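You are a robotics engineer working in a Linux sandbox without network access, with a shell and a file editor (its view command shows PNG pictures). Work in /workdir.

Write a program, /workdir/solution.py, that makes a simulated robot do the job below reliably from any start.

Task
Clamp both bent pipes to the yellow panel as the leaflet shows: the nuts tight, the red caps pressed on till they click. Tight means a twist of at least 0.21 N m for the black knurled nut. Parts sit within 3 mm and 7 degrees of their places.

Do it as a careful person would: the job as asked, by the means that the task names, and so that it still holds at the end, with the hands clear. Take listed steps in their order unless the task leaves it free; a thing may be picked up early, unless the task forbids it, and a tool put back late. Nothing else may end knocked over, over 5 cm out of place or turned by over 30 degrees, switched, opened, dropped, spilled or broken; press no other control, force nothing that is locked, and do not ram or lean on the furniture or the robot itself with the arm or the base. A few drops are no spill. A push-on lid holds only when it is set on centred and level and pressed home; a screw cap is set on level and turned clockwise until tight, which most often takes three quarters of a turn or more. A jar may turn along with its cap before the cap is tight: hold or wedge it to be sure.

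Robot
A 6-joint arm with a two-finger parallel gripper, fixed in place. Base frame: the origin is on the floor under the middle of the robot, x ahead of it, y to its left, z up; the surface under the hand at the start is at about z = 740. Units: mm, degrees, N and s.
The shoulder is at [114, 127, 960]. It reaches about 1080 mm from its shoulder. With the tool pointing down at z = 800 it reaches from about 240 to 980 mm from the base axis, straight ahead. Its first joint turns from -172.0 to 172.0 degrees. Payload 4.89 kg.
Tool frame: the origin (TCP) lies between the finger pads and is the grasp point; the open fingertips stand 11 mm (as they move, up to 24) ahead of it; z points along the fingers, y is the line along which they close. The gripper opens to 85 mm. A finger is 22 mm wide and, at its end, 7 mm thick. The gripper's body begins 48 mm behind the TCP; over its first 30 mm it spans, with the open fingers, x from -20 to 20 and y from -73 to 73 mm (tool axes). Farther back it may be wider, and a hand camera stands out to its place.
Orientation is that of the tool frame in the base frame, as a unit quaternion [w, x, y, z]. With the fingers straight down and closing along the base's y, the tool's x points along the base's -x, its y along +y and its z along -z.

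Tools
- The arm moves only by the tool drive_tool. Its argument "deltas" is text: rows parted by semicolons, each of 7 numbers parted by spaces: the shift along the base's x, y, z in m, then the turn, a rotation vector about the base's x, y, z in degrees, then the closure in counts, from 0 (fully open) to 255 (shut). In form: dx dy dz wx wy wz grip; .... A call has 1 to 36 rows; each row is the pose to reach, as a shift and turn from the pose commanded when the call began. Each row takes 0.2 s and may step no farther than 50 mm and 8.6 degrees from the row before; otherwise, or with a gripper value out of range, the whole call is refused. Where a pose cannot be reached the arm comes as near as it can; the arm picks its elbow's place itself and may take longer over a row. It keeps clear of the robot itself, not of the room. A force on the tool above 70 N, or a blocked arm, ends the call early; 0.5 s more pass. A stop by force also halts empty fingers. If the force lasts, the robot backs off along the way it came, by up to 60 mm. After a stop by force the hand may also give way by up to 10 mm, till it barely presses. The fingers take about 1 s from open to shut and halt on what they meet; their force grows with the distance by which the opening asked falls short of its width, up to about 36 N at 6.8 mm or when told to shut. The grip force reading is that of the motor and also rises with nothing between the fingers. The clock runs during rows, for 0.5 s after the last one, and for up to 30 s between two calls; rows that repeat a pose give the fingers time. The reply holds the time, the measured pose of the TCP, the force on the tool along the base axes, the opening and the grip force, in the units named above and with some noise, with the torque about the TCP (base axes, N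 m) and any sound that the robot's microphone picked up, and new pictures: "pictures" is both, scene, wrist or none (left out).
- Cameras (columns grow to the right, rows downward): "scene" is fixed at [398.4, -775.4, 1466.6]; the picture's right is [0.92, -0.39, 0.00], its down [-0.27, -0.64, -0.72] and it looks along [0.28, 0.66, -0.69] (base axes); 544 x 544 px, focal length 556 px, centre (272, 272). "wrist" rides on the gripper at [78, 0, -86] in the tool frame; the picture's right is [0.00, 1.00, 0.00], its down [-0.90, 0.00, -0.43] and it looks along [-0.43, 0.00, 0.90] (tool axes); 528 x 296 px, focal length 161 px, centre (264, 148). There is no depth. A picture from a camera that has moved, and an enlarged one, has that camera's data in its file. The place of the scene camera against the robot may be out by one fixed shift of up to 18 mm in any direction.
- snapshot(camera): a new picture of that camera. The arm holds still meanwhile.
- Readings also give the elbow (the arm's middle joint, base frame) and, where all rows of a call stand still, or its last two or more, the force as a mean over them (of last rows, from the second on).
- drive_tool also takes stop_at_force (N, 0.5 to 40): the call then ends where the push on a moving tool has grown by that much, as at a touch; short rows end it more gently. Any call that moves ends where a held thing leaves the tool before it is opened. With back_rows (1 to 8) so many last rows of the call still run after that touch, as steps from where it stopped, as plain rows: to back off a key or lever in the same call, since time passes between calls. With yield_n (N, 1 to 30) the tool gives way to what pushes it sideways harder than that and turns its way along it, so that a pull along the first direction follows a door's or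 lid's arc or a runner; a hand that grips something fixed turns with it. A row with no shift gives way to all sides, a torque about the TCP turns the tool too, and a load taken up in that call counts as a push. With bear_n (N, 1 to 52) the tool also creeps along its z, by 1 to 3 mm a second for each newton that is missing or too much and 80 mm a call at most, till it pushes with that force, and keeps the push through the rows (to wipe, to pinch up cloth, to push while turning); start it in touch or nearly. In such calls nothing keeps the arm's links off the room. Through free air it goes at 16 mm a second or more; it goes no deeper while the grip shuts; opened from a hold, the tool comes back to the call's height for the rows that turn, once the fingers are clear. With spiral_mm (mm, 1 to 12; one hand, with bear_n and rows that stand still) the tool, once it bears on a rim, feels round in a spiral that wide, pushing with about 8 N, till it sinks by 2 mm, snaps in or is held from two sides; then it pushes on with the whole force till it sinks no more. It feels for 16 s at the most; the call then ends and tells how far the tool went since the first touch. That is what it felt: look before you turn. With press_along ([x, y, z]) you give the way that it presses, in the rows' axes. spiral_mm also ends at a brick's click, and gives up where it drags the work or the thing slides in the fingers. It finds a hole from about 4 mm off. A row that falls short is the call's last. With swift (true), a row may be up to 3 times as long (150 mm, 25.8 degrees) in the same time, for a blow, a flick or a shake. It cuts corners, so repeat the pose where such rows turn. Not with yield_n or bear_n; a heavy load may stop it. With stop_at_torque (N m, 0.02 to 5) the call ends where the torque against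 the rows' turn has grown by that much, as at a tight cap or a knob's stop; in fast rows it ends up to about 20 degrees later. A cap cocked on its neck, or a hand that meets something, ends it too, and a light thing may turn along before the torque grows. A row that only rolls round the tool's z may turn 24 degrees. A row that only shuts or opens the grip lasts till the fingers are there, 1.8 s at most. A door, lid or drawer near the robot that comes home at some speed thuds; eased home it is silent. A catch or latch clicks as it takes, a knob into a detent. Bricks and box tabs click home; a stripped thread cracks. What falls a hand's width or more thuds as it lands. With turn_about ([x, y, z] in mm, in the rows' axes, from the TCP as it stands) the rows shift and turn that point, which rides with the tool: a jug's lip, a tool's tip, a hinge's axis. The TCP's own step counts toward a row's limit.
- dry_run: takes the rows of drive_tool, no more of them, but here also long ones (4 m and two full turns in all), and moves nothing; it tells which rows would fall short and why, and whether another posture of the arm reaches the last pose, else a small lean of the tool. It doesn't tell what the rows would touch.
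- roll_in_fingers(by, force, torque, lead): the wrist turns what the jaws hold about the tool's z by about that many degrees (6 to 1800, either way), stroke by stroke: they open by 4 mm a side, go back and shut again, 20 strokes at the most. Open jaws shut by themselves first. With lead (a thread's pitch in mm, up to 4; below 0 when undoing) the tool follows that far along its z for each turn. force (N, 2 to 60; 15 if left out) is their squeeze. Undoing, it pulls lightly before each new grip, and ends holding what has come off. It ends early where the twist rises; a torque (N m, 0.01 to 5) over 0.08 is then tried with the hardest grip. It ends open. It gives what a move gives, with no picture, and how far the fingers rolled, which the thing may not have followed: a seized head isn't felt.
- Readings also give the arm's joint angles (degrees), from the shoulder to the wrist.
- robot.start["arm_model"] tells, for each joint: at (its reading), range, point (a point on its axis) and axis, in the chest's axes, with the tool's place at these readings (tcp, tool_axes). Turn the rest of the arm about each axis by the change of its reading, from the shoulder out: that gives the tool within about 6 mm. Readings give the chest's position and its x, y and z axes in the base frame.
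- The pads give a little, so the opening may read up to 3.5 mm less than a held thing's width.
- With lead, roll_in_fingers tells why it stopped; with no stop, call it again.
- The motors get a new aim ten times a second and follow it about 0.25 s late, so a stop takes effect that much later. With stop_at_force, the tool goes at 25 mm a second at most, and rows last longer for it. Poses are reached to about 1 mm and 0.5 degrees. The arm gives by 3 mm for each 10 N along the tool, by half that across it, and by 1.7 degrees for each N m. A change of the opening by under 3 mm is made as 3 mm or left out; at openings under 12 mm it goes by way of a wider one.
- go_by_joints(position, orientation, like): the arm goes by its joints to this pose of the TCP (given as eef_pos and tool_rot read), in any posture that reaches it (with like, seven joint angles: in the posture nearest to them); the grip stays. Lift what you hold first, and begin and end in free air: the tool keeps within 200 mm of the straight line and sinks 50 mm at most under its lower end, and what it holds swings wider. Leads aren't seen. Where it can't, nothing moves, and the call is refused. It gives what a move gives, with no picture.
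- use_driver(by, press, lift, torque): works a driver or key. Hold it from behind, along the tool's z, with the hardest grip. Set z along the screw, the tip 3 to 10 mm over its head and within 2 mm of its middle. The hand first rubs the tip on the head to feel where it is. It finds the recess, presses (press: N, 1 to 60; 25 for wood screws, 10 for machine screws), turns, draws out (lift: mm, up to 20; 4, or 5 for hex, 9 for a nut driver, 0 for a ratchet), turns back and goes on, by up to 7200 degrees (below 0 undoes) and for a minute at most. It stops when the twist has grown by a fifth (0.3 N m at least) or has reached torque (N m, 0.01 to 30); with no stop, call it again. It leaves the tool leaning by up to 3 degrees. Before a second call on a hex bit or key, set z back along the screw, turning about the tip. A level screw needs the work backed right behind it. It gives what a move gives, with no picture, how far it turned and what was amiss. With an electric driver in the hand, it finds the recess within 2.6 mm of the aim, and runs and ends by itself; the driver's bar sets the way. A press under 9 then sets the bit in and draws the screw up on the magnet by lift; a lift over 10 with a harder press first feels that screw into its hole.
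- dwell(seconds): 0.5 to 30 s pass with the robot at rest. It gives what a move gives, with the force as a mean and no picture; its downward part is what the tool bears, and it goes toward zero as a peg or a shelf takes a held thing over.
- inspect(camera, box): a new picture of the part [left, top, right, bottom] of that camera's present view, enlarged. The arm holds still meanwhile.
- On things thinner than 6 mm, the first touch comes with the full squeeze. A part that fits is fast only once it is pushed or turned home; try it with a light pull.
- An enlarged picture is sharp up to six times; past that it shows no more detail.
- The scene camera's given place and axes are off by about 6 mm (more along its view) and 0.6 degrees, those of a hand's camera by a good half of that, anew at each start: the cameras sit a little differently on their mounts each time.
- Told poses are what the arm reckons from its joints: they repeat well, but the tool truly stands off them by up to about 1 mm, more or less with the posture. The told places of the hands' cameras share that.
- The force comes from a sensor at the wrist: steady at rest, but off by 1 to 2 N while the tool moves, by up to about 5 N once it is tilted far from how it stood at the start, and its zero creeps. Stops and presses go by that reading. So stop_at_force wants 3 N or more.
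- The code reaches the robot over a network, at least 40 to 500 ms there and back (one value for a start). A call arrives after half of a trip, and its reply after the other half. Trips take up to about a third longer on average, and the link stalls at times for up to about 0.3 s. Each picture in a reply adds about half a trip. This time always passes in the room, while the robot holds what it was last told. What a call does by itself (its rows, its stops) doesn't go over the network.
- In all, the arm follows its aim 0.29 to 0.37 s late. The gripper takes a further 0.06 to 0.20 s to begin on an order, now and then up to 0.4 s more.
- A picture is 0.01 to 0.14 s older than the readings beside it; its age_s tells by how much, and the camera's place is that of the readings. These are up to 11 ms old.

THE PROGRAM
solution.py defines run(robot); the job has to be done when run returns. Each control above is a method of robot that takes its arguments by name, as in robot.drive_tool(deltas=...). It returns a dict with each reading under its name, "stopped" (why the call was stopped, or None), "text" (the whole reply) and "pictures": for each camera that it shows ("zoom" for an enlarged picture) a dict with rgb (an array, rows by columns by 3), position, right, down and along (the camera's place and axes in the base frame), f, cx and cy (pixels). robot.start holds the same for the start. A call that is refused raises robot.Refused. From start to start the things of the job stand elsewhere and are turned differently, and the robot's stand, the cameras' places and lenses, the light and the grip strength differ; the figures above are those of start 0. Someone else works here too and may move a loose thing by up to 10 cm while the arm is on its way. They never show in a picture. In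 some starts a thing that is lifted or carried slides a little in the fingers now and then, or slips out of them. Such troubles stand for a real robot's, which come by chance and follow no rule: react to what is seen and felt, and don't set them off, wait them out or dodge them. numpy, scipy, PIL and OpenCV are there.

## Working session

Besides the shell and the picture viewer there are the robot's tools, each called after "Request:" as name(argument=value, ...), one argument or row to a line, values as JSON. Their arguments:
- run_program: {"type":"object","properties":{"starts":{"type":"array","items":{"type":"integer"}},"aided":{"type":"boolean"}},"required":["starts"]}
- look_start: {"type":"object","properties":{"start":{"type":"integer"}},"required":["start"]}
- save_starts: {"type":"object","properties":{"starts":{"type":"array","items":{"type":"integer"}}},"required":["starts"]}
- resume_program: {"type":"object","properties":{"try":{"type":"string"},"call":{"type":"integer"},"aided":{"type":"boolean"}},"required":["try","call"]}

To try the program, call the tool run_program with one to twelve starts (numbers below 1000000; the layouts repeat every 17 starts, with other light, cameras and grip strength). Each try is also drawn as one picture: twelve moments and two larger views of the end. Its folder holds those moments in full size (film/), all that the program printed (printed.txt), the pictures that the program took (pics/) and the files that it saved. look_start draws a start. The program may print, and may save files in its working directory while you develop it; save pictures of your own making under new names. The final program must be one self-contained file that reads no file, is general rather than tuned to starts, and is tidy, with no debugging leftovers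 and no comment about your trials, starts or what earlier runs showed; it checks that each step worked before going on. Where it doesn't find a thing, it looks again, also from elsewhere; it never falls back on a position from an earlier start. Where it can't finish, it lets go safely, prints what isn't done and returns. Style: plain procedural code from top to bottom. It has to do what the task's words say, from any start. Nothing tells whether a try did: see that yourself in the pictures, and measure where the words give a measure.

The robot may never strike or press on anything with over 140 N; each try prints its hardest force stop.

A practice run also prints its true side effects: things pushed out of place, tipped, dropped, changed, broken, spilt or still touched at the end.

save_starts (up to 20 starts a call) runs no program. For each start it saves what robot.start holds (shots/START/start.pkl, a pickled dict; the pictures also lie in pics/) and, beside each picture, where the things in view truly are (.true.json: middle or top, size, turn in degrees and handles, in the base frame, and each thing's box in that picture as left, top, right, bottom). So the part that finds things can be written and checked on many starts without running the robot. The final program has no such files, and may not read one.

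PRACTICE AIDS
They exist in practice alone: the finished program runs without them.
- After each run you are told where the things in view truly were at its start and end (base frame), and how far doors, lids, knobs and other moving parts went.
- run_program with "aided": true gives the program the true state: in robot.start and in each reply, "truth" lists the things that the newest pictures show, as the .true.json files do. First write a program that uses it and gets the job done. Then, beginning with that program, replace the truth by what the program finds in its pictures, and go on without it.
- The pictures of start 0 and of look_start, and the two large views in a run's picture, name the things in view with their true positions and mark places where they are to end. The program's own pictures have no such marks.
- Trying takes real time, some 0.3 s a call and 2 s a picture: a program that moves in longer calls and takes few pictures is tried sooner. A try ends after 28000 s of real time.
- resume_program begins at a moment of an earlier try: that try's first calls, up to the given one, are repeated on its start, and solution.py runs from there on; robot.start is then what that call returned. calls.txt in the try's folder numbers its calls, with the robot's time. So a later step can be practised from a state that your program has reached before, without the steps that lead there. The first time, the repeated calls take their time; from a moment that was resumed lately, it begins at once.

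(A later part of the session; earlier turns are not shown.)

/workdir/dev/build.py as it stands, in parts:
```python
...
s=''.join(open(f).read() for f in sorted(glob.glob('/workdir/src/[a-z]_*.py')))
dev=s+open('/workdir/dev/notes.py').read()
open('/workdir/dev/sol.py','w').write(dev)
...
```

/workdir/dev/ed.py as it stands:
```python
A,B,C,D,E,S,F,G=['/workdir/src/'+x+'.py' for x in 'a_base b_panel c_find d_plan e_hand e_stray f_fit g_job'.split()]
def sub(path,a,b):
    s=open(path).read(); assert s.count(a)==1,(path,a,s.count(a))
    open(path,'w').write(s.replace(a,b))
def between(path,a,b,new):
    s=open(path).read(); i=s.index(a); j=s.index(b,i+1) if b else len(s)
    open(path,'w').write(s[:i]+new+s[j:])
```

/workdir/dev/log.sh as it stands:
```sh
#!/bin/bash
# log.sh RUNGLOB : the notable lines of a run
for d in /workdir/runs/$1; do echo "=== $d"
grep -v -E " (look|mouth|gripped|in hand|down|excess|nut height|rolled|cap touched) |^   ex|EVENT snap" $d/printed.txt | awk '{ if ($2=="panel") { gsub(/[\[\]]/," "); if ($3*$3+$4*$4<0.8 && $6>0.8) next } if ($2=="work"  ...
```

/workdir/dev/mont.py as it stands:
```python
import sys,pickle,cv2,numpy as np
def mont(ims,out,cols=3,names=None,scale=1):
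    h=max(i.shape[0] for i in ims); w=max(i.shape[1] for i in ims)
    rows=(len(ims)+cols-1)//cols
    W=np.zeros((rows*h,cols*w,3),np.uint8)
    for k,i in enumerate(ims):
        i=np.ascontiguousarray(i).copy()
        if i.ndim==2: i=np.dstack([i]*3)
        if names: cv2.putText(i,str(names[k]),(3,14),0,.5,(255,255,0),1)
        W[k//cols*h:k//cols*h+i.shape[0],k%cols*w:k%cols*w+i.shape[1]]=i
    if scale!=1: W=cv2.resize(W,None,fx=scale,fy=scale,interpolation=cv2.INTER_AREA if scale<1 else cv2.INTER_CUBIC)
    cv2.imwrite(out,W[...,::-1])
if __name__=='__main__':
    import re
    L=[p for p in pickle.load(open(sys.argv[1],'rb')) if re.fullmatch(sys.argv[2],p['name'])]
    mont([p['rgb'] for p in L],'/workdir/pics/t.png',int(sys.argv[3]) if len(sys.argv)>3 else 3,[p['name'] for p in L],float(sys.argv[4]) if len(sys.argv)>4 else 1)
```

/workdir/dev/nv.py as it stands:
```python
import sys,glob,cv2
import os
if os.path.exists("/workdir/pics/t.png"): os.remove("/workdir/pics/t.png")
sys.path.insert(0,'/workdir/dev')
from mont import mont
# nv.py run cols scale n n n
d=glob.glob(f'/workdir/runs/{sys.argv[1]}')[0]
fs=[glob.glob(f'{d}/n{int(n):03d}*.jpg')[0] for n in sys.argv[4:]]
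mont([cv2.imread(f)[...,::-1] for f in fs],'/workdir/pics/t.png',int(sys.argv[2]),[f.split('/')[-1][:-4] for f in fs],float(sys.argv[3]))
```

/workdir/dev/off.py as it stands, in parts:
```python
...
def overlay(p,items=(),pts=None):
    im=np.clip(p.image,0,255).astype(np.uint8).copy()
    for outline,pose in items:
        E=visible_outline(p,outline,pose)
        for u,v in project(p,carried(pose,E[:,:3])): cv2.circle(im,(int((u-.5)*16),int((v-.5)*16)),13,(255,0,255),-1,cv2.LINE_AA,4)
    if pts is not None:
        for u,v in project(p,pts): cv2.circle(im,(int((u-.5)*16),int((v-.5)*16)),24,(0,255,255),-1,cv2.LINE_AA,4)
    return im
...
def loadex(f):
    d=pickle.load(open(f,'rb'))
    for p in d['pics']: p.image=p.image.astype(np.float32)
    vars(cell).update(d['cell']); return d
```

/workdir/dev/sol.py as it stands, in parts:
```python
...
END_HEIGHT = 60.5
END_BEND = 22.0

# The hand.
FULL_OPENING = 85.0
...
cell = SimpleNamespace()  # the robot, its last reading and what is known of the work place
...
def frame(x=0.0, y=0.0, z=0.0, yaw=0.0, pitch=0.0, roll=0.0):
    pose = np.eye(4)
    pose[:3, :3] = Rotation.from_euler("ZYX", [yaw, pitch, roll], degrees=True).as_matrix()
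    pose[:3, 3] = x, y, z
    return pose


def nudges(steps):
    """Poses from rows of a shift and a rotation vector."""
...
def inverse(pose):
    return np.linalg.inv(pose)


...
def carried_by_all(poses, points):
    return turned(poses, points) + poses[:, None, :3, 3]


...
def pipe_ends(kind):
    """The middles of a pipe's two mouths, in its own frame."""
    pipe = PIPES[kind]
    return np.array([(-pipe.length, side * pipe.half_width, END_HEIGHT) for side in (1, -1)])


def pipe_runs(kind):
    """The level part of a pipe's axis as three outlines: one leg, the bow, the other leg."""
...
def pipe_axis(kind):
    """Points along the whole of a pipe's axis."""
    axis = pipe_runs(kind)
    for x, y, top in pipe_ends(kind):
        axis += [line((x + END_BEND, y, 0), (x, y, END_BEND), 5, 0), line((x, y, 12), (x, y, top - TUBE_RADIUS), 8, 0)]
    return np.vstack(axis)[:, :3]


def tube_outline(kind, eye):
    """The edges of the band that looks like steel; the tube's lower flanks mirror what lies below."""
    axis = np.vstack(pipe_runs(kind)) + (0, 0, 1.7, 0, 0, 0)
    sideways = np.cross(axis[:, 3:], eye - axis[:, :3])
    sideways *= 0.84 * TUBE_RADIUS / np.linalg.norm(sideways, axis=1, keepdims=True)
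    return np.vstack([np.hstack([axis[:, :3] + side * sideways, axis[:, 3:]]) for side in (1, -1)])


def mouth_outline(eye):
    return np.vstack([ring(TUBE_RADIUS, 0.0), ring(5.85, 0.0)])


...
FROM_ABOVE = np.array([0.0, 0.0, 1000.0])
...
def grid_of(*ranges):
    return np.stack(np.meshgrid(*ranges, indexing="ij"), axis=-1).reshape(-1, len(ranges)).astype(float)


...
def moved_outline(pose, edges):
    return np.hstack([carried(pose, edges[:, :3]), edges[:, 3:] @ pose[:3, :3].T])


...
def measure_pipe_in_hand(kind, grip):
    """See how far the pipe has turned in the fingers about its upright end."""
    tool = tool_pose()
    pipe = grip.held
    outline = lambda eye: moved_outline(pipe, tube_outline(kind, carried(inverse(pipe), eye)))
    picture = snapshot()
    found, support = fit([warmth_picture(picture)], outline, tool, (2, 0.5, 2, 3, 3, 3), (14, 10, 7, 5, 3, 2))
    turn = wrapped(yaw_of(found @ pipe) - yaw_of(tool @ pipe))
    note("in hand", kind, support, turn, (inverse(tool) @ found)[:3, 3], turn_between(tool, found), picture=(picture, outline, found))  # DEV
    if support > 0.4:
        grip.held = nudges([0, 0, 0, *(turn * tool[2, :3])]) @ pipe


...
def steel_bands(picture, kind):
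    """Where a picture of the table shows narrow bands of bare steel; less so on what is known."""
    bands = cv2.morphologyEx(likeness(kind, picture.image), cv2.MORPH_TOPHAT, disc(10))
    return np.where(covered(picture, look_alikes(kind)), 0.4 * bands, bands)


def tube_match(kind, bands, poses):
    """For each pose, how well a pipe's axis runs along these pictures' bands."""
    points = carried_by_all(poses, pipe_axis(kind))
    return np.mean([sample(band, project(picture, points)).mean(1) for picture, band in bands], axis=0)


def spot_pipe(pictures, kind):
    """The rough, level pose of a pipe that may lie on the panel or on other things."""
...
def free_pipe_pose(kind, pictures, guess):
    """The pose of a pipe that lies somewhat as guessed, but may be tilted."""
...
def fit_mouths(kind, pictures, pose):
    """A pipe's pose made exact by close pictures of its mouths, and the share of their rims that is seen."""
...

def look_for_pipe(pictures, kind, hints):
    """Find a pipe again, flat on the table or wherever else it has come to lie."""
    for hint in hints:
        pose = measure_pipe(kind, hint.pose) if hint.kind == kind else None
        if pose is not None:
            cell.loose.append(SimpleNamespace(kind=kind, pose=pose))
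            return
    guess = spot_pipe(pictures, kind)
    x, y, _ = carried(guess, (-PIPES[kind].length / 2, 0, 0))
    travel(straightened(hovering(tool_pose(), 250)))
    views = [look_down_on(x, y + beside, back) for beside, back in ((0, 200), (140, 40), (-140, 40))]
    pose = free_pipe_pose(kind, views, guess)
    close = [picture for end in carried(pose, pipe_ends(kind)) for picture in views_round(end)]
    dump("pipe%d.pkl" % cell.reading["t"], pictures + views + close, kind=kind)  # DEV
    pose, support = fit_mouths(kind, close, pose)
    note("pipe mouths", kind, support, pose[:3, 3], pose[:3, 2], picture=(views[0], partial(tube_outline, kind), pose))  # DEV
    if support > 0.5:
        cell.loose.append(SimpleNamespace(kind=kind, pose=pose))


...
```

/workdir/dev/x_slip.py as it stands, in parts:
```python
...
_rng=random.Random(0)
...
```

```bash
cd /workdir; dev/log.sh "$(ls runs | tail -1)"
```

```text
=== /workdir/runs/059_start43
 246.4 found ['cap', 'cap', 'cap', 'cap', 'inner', 'nut', 'nut', 'nut', 'nut', 'outer', 'plate', 'plate', 'plate', 'upper', 'upper', 'upper'] [716.77 -79.65 752.44] -0.59 
== STEP 18 outer 0 t=246.4
 285.4 DROPPED outer [-86.17 258.   177.06] 
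 286.9 PUT BACK False 
 343.6 examined cap 3.33 [158.27   6.42 -11.72] [0.02 0.   1.  ] [n006]
 343.6 STOCK [] [] 
 384.5 DROPPED outer [-121.7   216.32  178.36] 
 386.0 PUT BACK False 
 406.5 spot pipe [(0.97, array([756.11,  57.21]), 3), (0.95, array([753.11,  57.24]), 3), (0.77, array([750.08,  54.27]), -1)] 
 420.7 free pipe outer 0.80 [754.87  49.02 758.78] [0.04 0.07 1.  ] [n010]
 444.2 pipe mouths outer 0.58 [751.06  49.86 755.72] [-0.01  0.07  1.  ] [n011]
 458.5 examined lower 3.62 [-202.7   204.18    4.9 ] [-0.01 -0.01 -1.  ] [n012]
 458.5 STOCK [] [] 
 484.5 DROPPED outer [-111.63    6.1   178.26] 
 486.0 PUT BACK False 
 504.1 spot pipe [(0.97, array([752.1, -26.8]), -1), (0.95, array([749.19, -17.77]), 3), (0.83, array([740.01, -35.68]), -5)] 
 518.2 free pipe outer 0.80 [748.79 -21.9  765.28] [-0.02  0.05  1.  ] [n014]
 541.7 pipe mouths outer 0.75 [746.83 -21.71 763.72] [-0.07  0.06  1.  ] [n015]
 541.7 STOCK [] [] 
 568.0 DROPPED outer [-140.99  -25.81  177.76] 
 569.5 PUT BACK False 
 587.8 spot pipe [(0.96, array([743.21, -26.65]), -1), (0.94, array([734.27, -20.56]), 3), (0.9, array([731.27, -20.53]), -1)] 
 601.7 free pipe outer 0.81 [739.54 -24.23 758.37] [0.04 0.02 1.  ] [n017]
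 626.6 pipe mouths outer 0.70 [734.88 -25.31 757.18] [0.   0.02 1.  ] [n018]
 626.6 STOCK [] [] 
 645.7 EVENT None the held thing left the tool [ 553.  -122.   885.6] 0.00 
 647.2 PUT BACK False 
 665.5 spot pipe [(0.97, array([743.14, -26.81]), -1), (0.95, array([737.17, -23.75]), -1), (0.83, array([734.26, -14.72]), 7)] 
 680.2 free pipe outer 0.84 [740.   -24.16 763.53] [-0.02  0.05  1.  ] [n020]
 703.6 pipe mouths outer 0.81 [736.4  -23.92 764.63] [-0.08  0.05  1.  ] [n021]
 703.6 STOCK [] [] 
 743.2 pipe lies outer [-0.    0.58  0.78  0.58  0.39  1.33] -0.21 0.23 
 759.1 work in True 3.60 1.5(7) 1.3 1.3 0.5 end 0.5 
== STEP 17 inner 0 t=795.9
 854.7 pipe lies inner [-0.83  0.89 -1.29  0.9  -1.07  0.45] -2.03 -0.20 
 874.7 work in True 9.60 5.4(7) 5.4 5.0 4.6 4.0 3.5 2.6 1.8 0.6 end 0.6 
== STEP 16 outer 0 t=907.9
Both pipes are clamped, the nuts are tight and the caps have clicked.
 954.3 PUT BACK False 
```

```bash
cd /workdir && python3 dev/nv.py '059*' 3 1.0 10 11 12 14 15 17 18 20 21
```

```text
(no output)
```

View /workdir/pics/t.png

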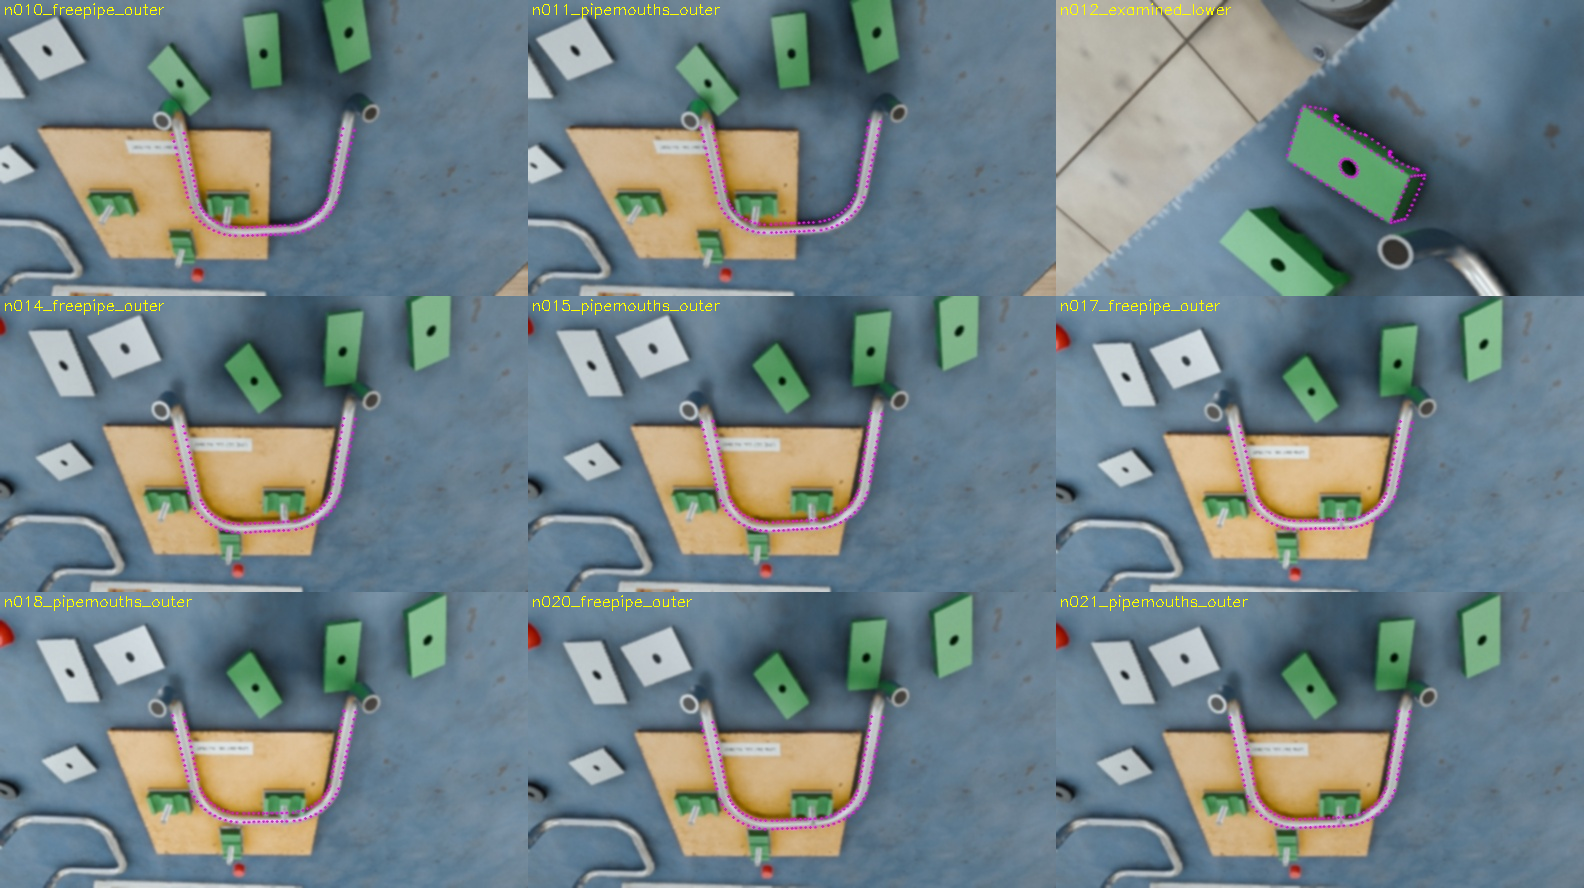

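```bash
cd /workdir && python3 - <<'E'
import sys; sys.path.insert(0,'/workdir/dev')
from ed import *
sub(S,'''    pose, support = fit_mouths(kind, close, pose)
''','''    pose, support = fit_mouths(kind, close, pose)
    pose = fit_bow(kind, views, pose)
''')
sub(S,'def look_for_pipe(','''def fit_bow(kind, pictures, pose):
    """Swing a pipe about the line through its mouths until its bow lies where the pictures show it."""
    hinge = frame(*pipe_ends(kind).mean(0))
    bands = [(picture, cv2.GaussianBlur(steel_bands(picture, kind), (0, 0), 2.0)) for picture in pictures]
    poses = pose @ hinge @ nudges(grid_of([0], [0], [0], [0], np.arange(-6, 6.1, 0.25), [0])) @ inverse(hinge)
    return poses[tube_match(kind, bands, poses).argmax()]


def look_for_pipe(''')
sub(S,'    points = carried_by_all(poses, pipe_axis(kind))\n','    points = carried_by_all(poses, pipe_axis(kind) + (0, 0, 1.7))\n')
E
python3 dev/build.py && cd dev && cat > w1.py <<'E'
from off import *
import time
sol.note=lambda *a,**k:None
ims=[]
for f in sorted(glob.glob(f'../runs/{sys.argv[1]}/pipe*.pkl')):
    d=loadex(f); kind=d['kind']; P=d['pics']; sv,views,close=P[:6],P[6:9],P[9:]
    for seed in (0,1):
        cell.chance=np.random.default_rng(seed); t=time.time()
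        g=spot_pipe(sv,kind); p0=free_pipe_pose(kind,views,g); p1,s=fit_mouths(kind,close,p0); p2=fit_bow(kind,views,p1)
        print(f[-11:],len(close),p0[:3,3],p0[:3,2],'|',p1[:3,3],p1[:3,2],'%.2f'%s,'|',p2[:3,3],p2[:3,2],'%.1f s'%(time.time()-t))
    rims=np.vstack([moved_outline(frame(*e),mouth_outline(FROM_ABOVE)) for e in pipe_ends(kind)])
    ims+=[overlay(views[0],[(partial(tube_outline,kind),p2)]),overlay(views[1],[(partial(tube_outline,kind),p2)])]+[overlay(p,[(lambda e:rims,p2)]) for p in close[1::4]]
mont(ims,'/workdir/pics/t.png',4,['']*len(ims),0.8)
E
python3 w1.py '059*'
```

```text
pipe444.pkl 8 [754.65  50.07 758.44] [0.03 0.07 1.  ] | [752.23  51.18 757.47] [-0.02  0.07  1.  ] 0.78 | [753.42  51.47 761.49] [-0.04  0.07  1.  ] 5.6 s
pipe444.pkl 8 [754.98  49.67 757.89] [0.03 0.06 1.  ] | [751.76  51.08 755.95] [-0.01  0.07  1.  ] 0.76 | [753.45  51.48 761.58] [-0.04  0.07  1.  ] 5.7 s
pipe541.pkl 8 [748.39 -20.88 764.58] [-0.03  0.04  1.  ] | [747.19 -21.61 765.17] [-0.08  0.06  1.  ] 0.75 | [747.59 -21.51 766.8 ] [-0.09  0.06  0.99] 5.3 s
pipe541.pkl 8 [748.85 -21.48 764.6 ] [-0.03  0.04  1.  ] | [746.56 -21.76 762.64] [-0.06  0.06  1.  ] 0.74 | [747.58 -21.5  766.71] [-0.09  0.06  0.99] 5.3 s
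pipe626.pkl 8 [738.99 -24.21 757.75] [0.04 0.01 1.  ] | [735.1  -25.3  757.95] [-0.    0.02  1.  ] 0.73 | [736.61 -25.21 762.77] [-0.03  0.02  1.  ] 5.2 s
pipe626.pkl 8 [738.98 -24.21 757.09] [0.05 0.01 1.  ] | [735.3  -25.28 758.49] [-0.01  0.01  1.  ] 0.71 | [736.55 -25.21 762.51] [-0.03  0.01  1.  ] 5.2 s
pipe703.pkl 8 [739.93 -23.7  761.7 ] [-0.02  0.05  1.  ] | [736.06 -23.99 763.26] [-0.07  0.05  1.  ] 0.81 | [737.05 -23.77 767.34] [-0.09  0.05  0.99] 5.0 s
pipe703.pkl 8 [740.07 -23.98 761.5 ] [-0.03  0.05  1.  ] | [735.54 -24.08 761.24] [-0.06  0.05  1.  ] 0.77 | [736.97 -23.77 766.95] [-0.09  0.05  0.99] 5.1 s
```

View /workdir/pics/t.png

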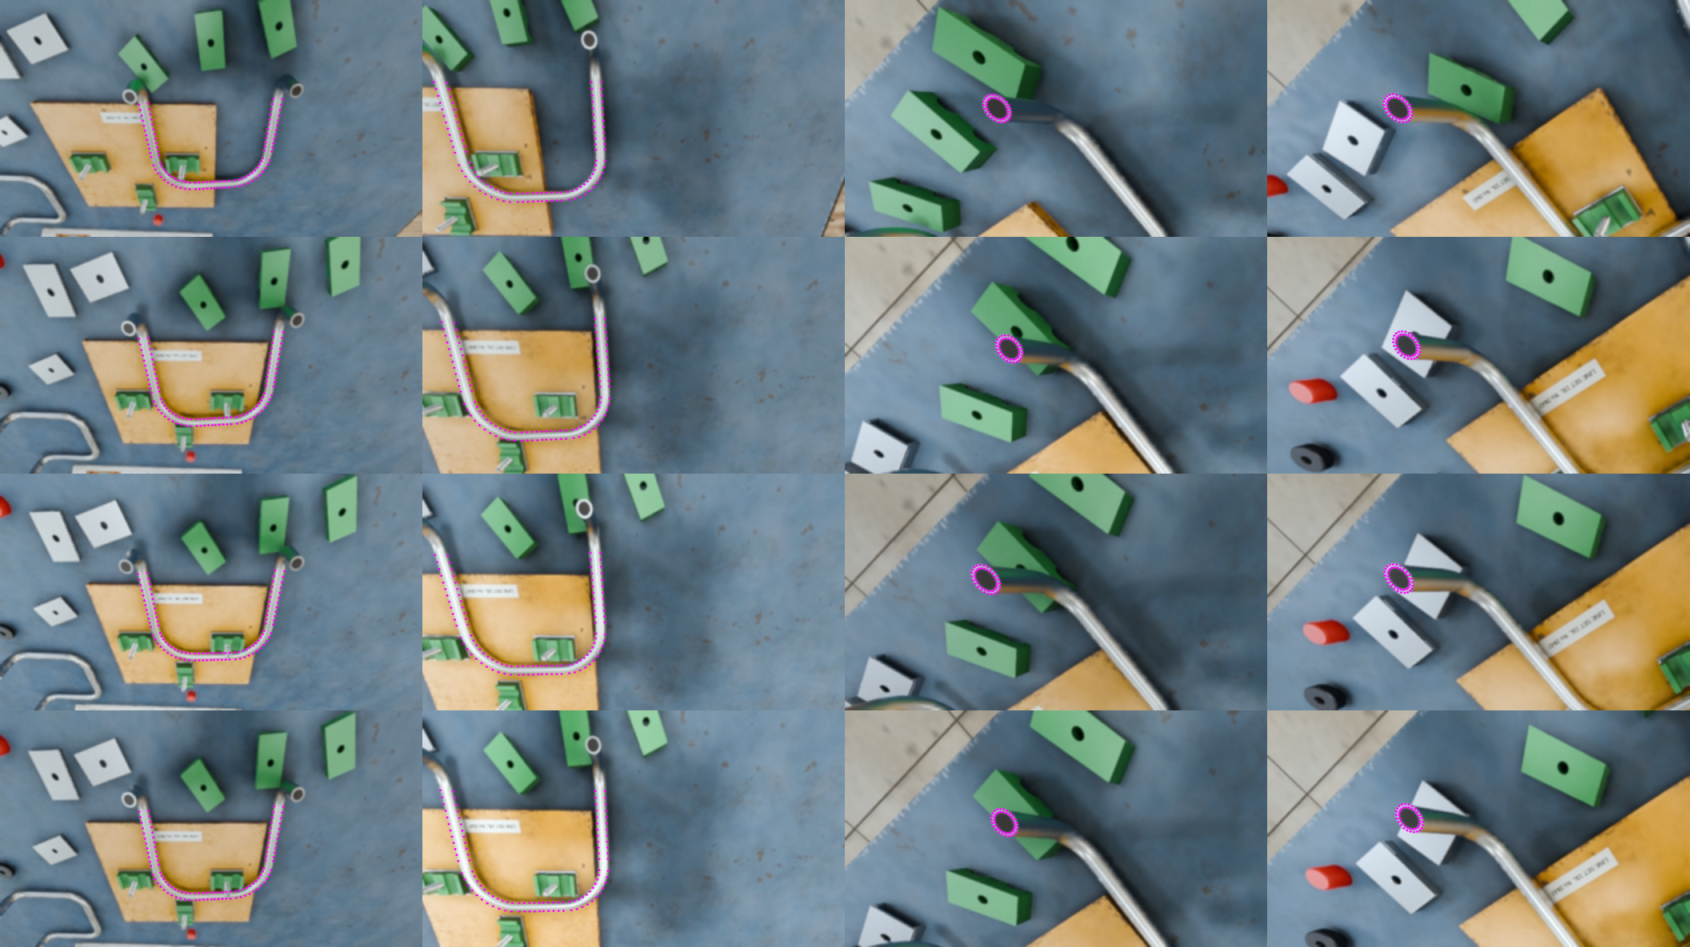

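```bash
cd /workdir && python3 - <<'E'
import sys; sys.path.insert(0,'/workdir/dev')
from ed import *
sub(S,'pipe_axis(kind) + (0, 0, 1.7))','np.vstack(pipe_runs(kind))[:, :3] + (0, 0, BAND_RISE))')
sub(C,'np.vstack(pipe_runs(kind)) + (0, 0, 1.7, 0, 0, 0)','np.vstack(pipe_runs(kind)) + (0, 0, BAND_RISE, 0, 0, 0)')
sub(A,'END_BEND = 22.0\n','END_BEND = 22.0\nBAND_RISE = 1.7  # the middle of the band that looks like steel lies this far above the axis\n')
sub(S,"For each pose, how well a pipe's axis runs","For each pose, how well the level part of a pipe runs")
sub(S,'''    if support > 0.5:
        cell.loose.append(SimpleNamespace(kind=kind, pose=pose))''','''    if support > 0.4:
        cell.loose.append(SimpleNamespace(kind=kind, pose=pose))''')
E
python3 dev/build.py && cd dev && python3 w1.py '059*'
```

```text
pipe444.pkl 8 [752.12  52.3  762.72] [-0.05  0.07  1.  ] | [753.66  51.5  762.35] [-0.05  0.07  1.  ] 0.82 | [753.2   51.38 760.74] [-0.04  0.07  1.  ] 5.4 s
pipe444.pkl 8 [752.1   51.83 762.9 ] [-0.05  0.06  1.  ] | [753.63  51.49 762.25] [-0.05  0.07  1.  ] 0.81 | [753.41  51.43 761.44] [-0.04  0.07  1.  ] 5.3 s
pipe541.pkl 8 [746.62 -21.08 767.98] [-0.09  0.04  1.  ] | [748.05 -21.36 768.82] [-0.1   0.06  0.99] 0.77 | [747.47 -21.52 766.37] [-0.08  0.06  0.99] 4.8 s
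pipe541.pkl 8 [746.44 -20.98 768.5 ] [-0.09  0.04  1.  ] | [747.91 -21.39 768.2 ] [-0.09  0.06  0.99] 0.76 | [747.52 -21.49 766.57] [-0.09  0.06  0.99] 4.9 s
pipe626.pkl 8 [735.13 -24.24 763.98] [-0.04  0.02  1.  ] | [737.42 -25.17 765.7 ] [-0.05  0.02  1.  ] 0.77 | [736.48 -25.23 762.47] [-0.03  0.02  1.  ] 4.9 s
pipe626.pkl 8 [735.52 -24.23 763.41] [-0.03  0.01  1.  ] | [736.47 -25.24 762.39] [-0.03  0.02  1.  ] 0.74 | [736.47 -25.24 762.39] [-0.03  0.02  1.  ] 4.8 s
pipe703.pkl 8 [736.11 -22.41 767.74] [-0.09  0.04  1.  ] | [737.07 -23.76 767.51] [-0.09  0.05  0.99] 0.83 | [736.88 -23.81 766.7 ] [-0.09  0.05  0.99] 5.0 s
pipe703.pkl 8 [735.86 -22.41 768.14] [-0.1   0.05  0.99] | [737.12 -23.76 767.73] [-0.09  0.05  0.99] 0.83 | [736.93 -23.8  766.91] [-0.09  0.05  0.99] 4.9 s
```

```bash
cd /workdir && python3 - <<'E'
import sys; sys.path.insert(0,'/workdir/dev')
from ed import *
sub(S,'    pose = fit_bow(kind, views, pose)\n','')
between(S,'def fit_bow(','def look_for_pipe(','')
E
cat >> dev/x_slip.py <<'E'
_begin=begin
def begin(robot):
    _begin(robot); _rng.seed(int(np.asarray(robot.start['pictures']['scene']['rgb']).sum()))
def skip_tighten():
    global tighten
    tighten=lambda index: None
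E
python3 dev/build.py dev && cat dev/x_slip.py >> solution.py && echo "DROPS.update(rate=0.33,panel=0.5); skip_tighten()" >> solution.py
```

```text
(no output)
```

Request:
run_program(
  starts=[54,55],
)

```text
start 54: the program ran to its end; ended at 4116 s after 1910 calls; force stops 1, the hardest at 70 N; side effects: none; picture: runs/060_start54/film.png
truly, at the start (base frame, mm): 
truly, at the end (base frame, mm): green clamp shell middle [755.0, 2.0, 763.0], turned -90.0 degrees; green clamp shell middle [839.0, -78.0, 790.0], turned 180.0 degrees; steel cover plate middle [755.0, 1.0, 788.0], turned -91.0 degrees; green clamp shell middle [839.0, -78.0, 763.0], turned 180.0 degrees; green clamp shell middle [755.0, 1.0, 782.0], turned -91.0 degrees; steel cover plate middle [755.0, -158.0, 789.0], turned 87.0 degrees; green clamp shell middle [756.0, -158.0, 763.0], turned 90.0 degrees; green clamp shell middle [755.0, -159.0, 784.0], turned 87.0 degrees; steel cover plate middle [839.0, -79.0, 796.0], turned 0.0 degrees; large bent pipe middle [764.0, -79.0, 799.0], turned -91.0 degrees; small bent pipe middle [762.0, -79.0, 799.0], turned -91.0 degrees; black knurled nut middle [755.0, -158.0, 807.0], turned 52.0 degrees; black knurled nut middle [755.0, 2.0, 807.0], turned 29.0 degrees; black knurled nut middle [839.0, -78.0, 809.0], turned 161.0 degrees; red pipe cap middle [903.0, -159.0, 749.0], turned -91.0 degrees; red pipe cap middle [672.0, 18.0, 829.0], turned -9.0 degrees
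look cap 0.86 0.95 [-0.36  0.05] [n094]
3706.0 gripped cap 20.70 lean 0.00 20.70 21.20 [-0.9, -0.1, 0.3] [668.54 168.52 769.56] 
3714.5 EVENT thud None [700.5  65.3 886. ] 45.60 
3714.5 DROPPED cap [-67.41 142.56 133.35] 
3716.8 PUT BACK False 
3764.6 examined cap 2.88 [-128.06  164.01   -0.56] [-0.05 -1.   -0.06] [n095]
   ex30
3764.6 STOCK [] ['cap'] 
3764.6 RIGHT cap [-0.05 -1.    0.  ] (np.float64(119.01938987243167), 20.7, np.float64(7.330105101853398), np.float64(0.8648875321443922), array([ 0.77, -0.64,  0.  ]), array([ 632.13, -306.92,  751.  ])) 
3782.5 gripped cap 20.70 lean 7.33 20.70 21.90 [-1.6, 0.4, 0.3] [641.83  76.9  770.84] 
3798.3 set down -0.26 [-1.0, -0.5, 0.3] 20.70 
3844.7 examined cap 3.10 [-135.12 -227.73   -0.43] [ 0.76 -0.65 -0.05] [n096]
   ex31
3844.7 STOCK [] ['cap'] 
3844.7 RIGHT cap [ 0.76 -0.65 -0.  ] (np.float64(117.03573537205631), 20.7, np.float64(4.423787595030959), np.float64(2.0454538818873456), array([ 0.77, -0.64,  0.  ]), array([ 632.13, -306.92,  751.  ])) 
3861.1 gripped cap 20.70 lean 4.42 21.20 21.40 [-1.4, -0.4, 0.3] [ 637.25 -310.13  771.11] 
3874.6 set down -0.50 [-1.3, 0.1, -0.1] 20.70 
3920.9 examined cap 3.20 [-135.21 -227.51   -0.66] [ 0.79 -0.61 -0.04] [n097]
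   ex32
3920.9 STOCK [] ['cap'] 
3920.9 RIGHT cap [ 0.79 -0.61  0.  ] (np.float64(49.204859900082944), 20.7, np.float64(51.19978166984301), np.float64(39.124143465318205), array([0., 0., 1.]), array([622.75, 152.59, 740.65])) 
3939.5 gripped cap 20.70 lean 51.20 20.10 21.40 [-2.7, -1.4, -0.5] [ 653.42 -322.89  768.41] 
3961.1 set down -0.17 [0.0, 0.3, 2.6] 20.10 
4012.0 examined cap 3.68 [-145.23  229.97  -11.03] [ 0.01 -0.    1.  ] [n098]
   ex33
4012.0 STOCK [] [] 
4019.0 panel [ 0.06 -0.22] 0.05 0.95 
4023.3 mouth 1.00 [ 0.55 -0.07  0.46] [n099]
4028.6 look cap 0.85 0.95 [-0.1  -0.09] [n100]
4038.2 gripped cap 20.70 lean 0.00 20.40 21.10 [-1.2, -0.4, -0.3] [622.75 152.47 769.56] 
4044.8 in hand cap 0.97 [-0.25  0.13 -0.  ] [-0.02  0.84  0.  ] 20.40 [n101]
4049.4 down cap [-0.95 -0.27  0.51] entry 12.60 [-0.6, -0.2, 1.2] 
4061.3 cap touched 0.24 0 
4068.5 cap pressed -3.46 0 [-4.8, 1.2, 7.1] 
4083.4 cap touched -2.46 0 
4086.3 cap pressed -3.26 0 [-2.7, -0.6, 6.7] 
4102.3 cap touched -2.46 0 
4105.2 cap pressed -3.16 0 [-3.1, -0.2, 6.2] 
FAILED: ('a cap does not click',) ['_run_module_as_main', '_run_code', '<module>', 'run', 'fit_cap'] [670.   18.6 886. ] [-1.1, -0.5, -0.4]
Stopped: a cap does not click.
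Not done: 2 x cap.
4110.4 PUT BACK False

start 55: the program ran to its end; ended at 996 s after 610 calls; force stops 0; side effects: none; picture: runs/060_start55/film.png
truly, at the start (base frame, mm): 
truly, at the end (base frame, mm): 
08.85]), 12)] 
 589.0 free pipe inner 0.82 [ 810.87 -105.91  792.13] [-0.29 -0.08  0.95] [n024]
 613.7 pipe mouths inner 0.82 [ 809.14 -105.73  792.13] [-0.31 -0.08  0.95] [n025]
 613.7 STOCK [] [] 
 627.0 mouth 0.58 [-0.15 -0.41  0.  ] [n026]
 627.0 FETCH FAILED inner 1 True 
 646.7 spot pipe [(0.71, array([ 821.79, -108.86]), 16), (0.73, array([ 818.79, -111.86]), 12), (0.74, array([ 812.79, -105.85]), 16)] 
 662.7 free pipe inner 0.82 [ 811.91 -105.27  790.45] [-0.27 -0.08  0.96] [n027]
 690.1 pipe mouths inner 0.82 [ 808.87 -105.77  790.73] [-0.3  -0.08  0.95] [n028]
 690.1 STOCK [] [] 
 703.1 mouth 0.52 [-0.12 -0.39  0.  ] [n029]
 703.1 FETCH FAILED inner 1 True 
 722.8 spot pipe [(0.72, array([ 833.79, -105.87]), 12), (0.79, array([ 824.79, -105.86]), 12), (0.81, array([ 818.79, -108.86]), 12)] 
 738.0 free pipe inner 0.83 [ 810.96 -105.7   790.99] [-0.28 -0.08  0.96] [n030]
 761.2 pipe mouths inner 0.72 [ 808.79 -105.69  789.99] [-0.3  -0.08  0.95] [n031]
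 761.2 STOCK [] [] 
 774.0 mouth 0.54 [-0.28 -0.19  0.  ] [n032]
 774.0 FETCH FAILED inner 1 True 
 793.8 spot pipe [(0.73, array([ 827.78, -114.87]), 8), (0.74, array([ 821.79, -111.86]), 12), (0.74, array([ 812.79, -105.85]), 16)] 
 808.5 free pipe inner 0.83 [ 810.91 -105.28  791.63] [-0.29 -0.08  0.95] [n033]
 835.8 pipe mouths inner 0.77 [ 809.14 -105.8   791.64] [-0.31 -0.08  0.95] [n034]
 835.8 STOCK [] [] 
 848.9 mouth 0.54 [-0.36 -0.21  0.  ] [n035]
 848.9 FETCH FAILED inner 1 True 
 868.6 spot pipe [(0.75, array([ 830.8 , -102.87]), 16), (0.79, array([ 824.79, -105.86]), 12), (0.78, array([ 818.79, -111.86]), 8)] 
 884.3 free pipe inner 0.82 [ 810.99 -105.03  791.59] [-0.28 -0.08  0.96] [n036]
 911.5 pipe mouths inner 0.85 [ 809.14 -105.85  791.97] [-0.31 -0.08  0.95] [n037]
 911.5 STOCK [] [] 
 924.7 mouth 0.48 [-0.07 -0.08  0.  ] [n038]
 924.7 FETCH FAILED inner 1 True 
 944.3 spot pipe [(0.74, array([ 827.79, -108.87]), 12), (0.76, array([ 824.79, -111.86]), 8), (0.75, array([ 815.79, -108.85]), 12)] 
 959.6 free pipe inner 0.82 [ 811.1  -105.29  790.97] [-0.28 -0.08  0.96] [n039]
 986.7 pipe mouths inner 0.73 [ 809.11 -105.87  790.72] [-0.3  -0.08  0.95] [n040]
 986.7 STOCK [] [] 
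FAILED: ('no small pipe can be picked up',) ['_run_module_as_main', '_run_code', '<module>', 'run', 'fit_pipe', 'fetch'] [ 832.8 -297.   884.8] [-0.2, 0.0, -0.5]
Stopped: no small pipe can be picked up.
Not done: 1 x small pipe, 3 x upper clamp half, 3 x cover plate, 3 x nut, 4 x cap.
 986.7 PUT BACK False
```

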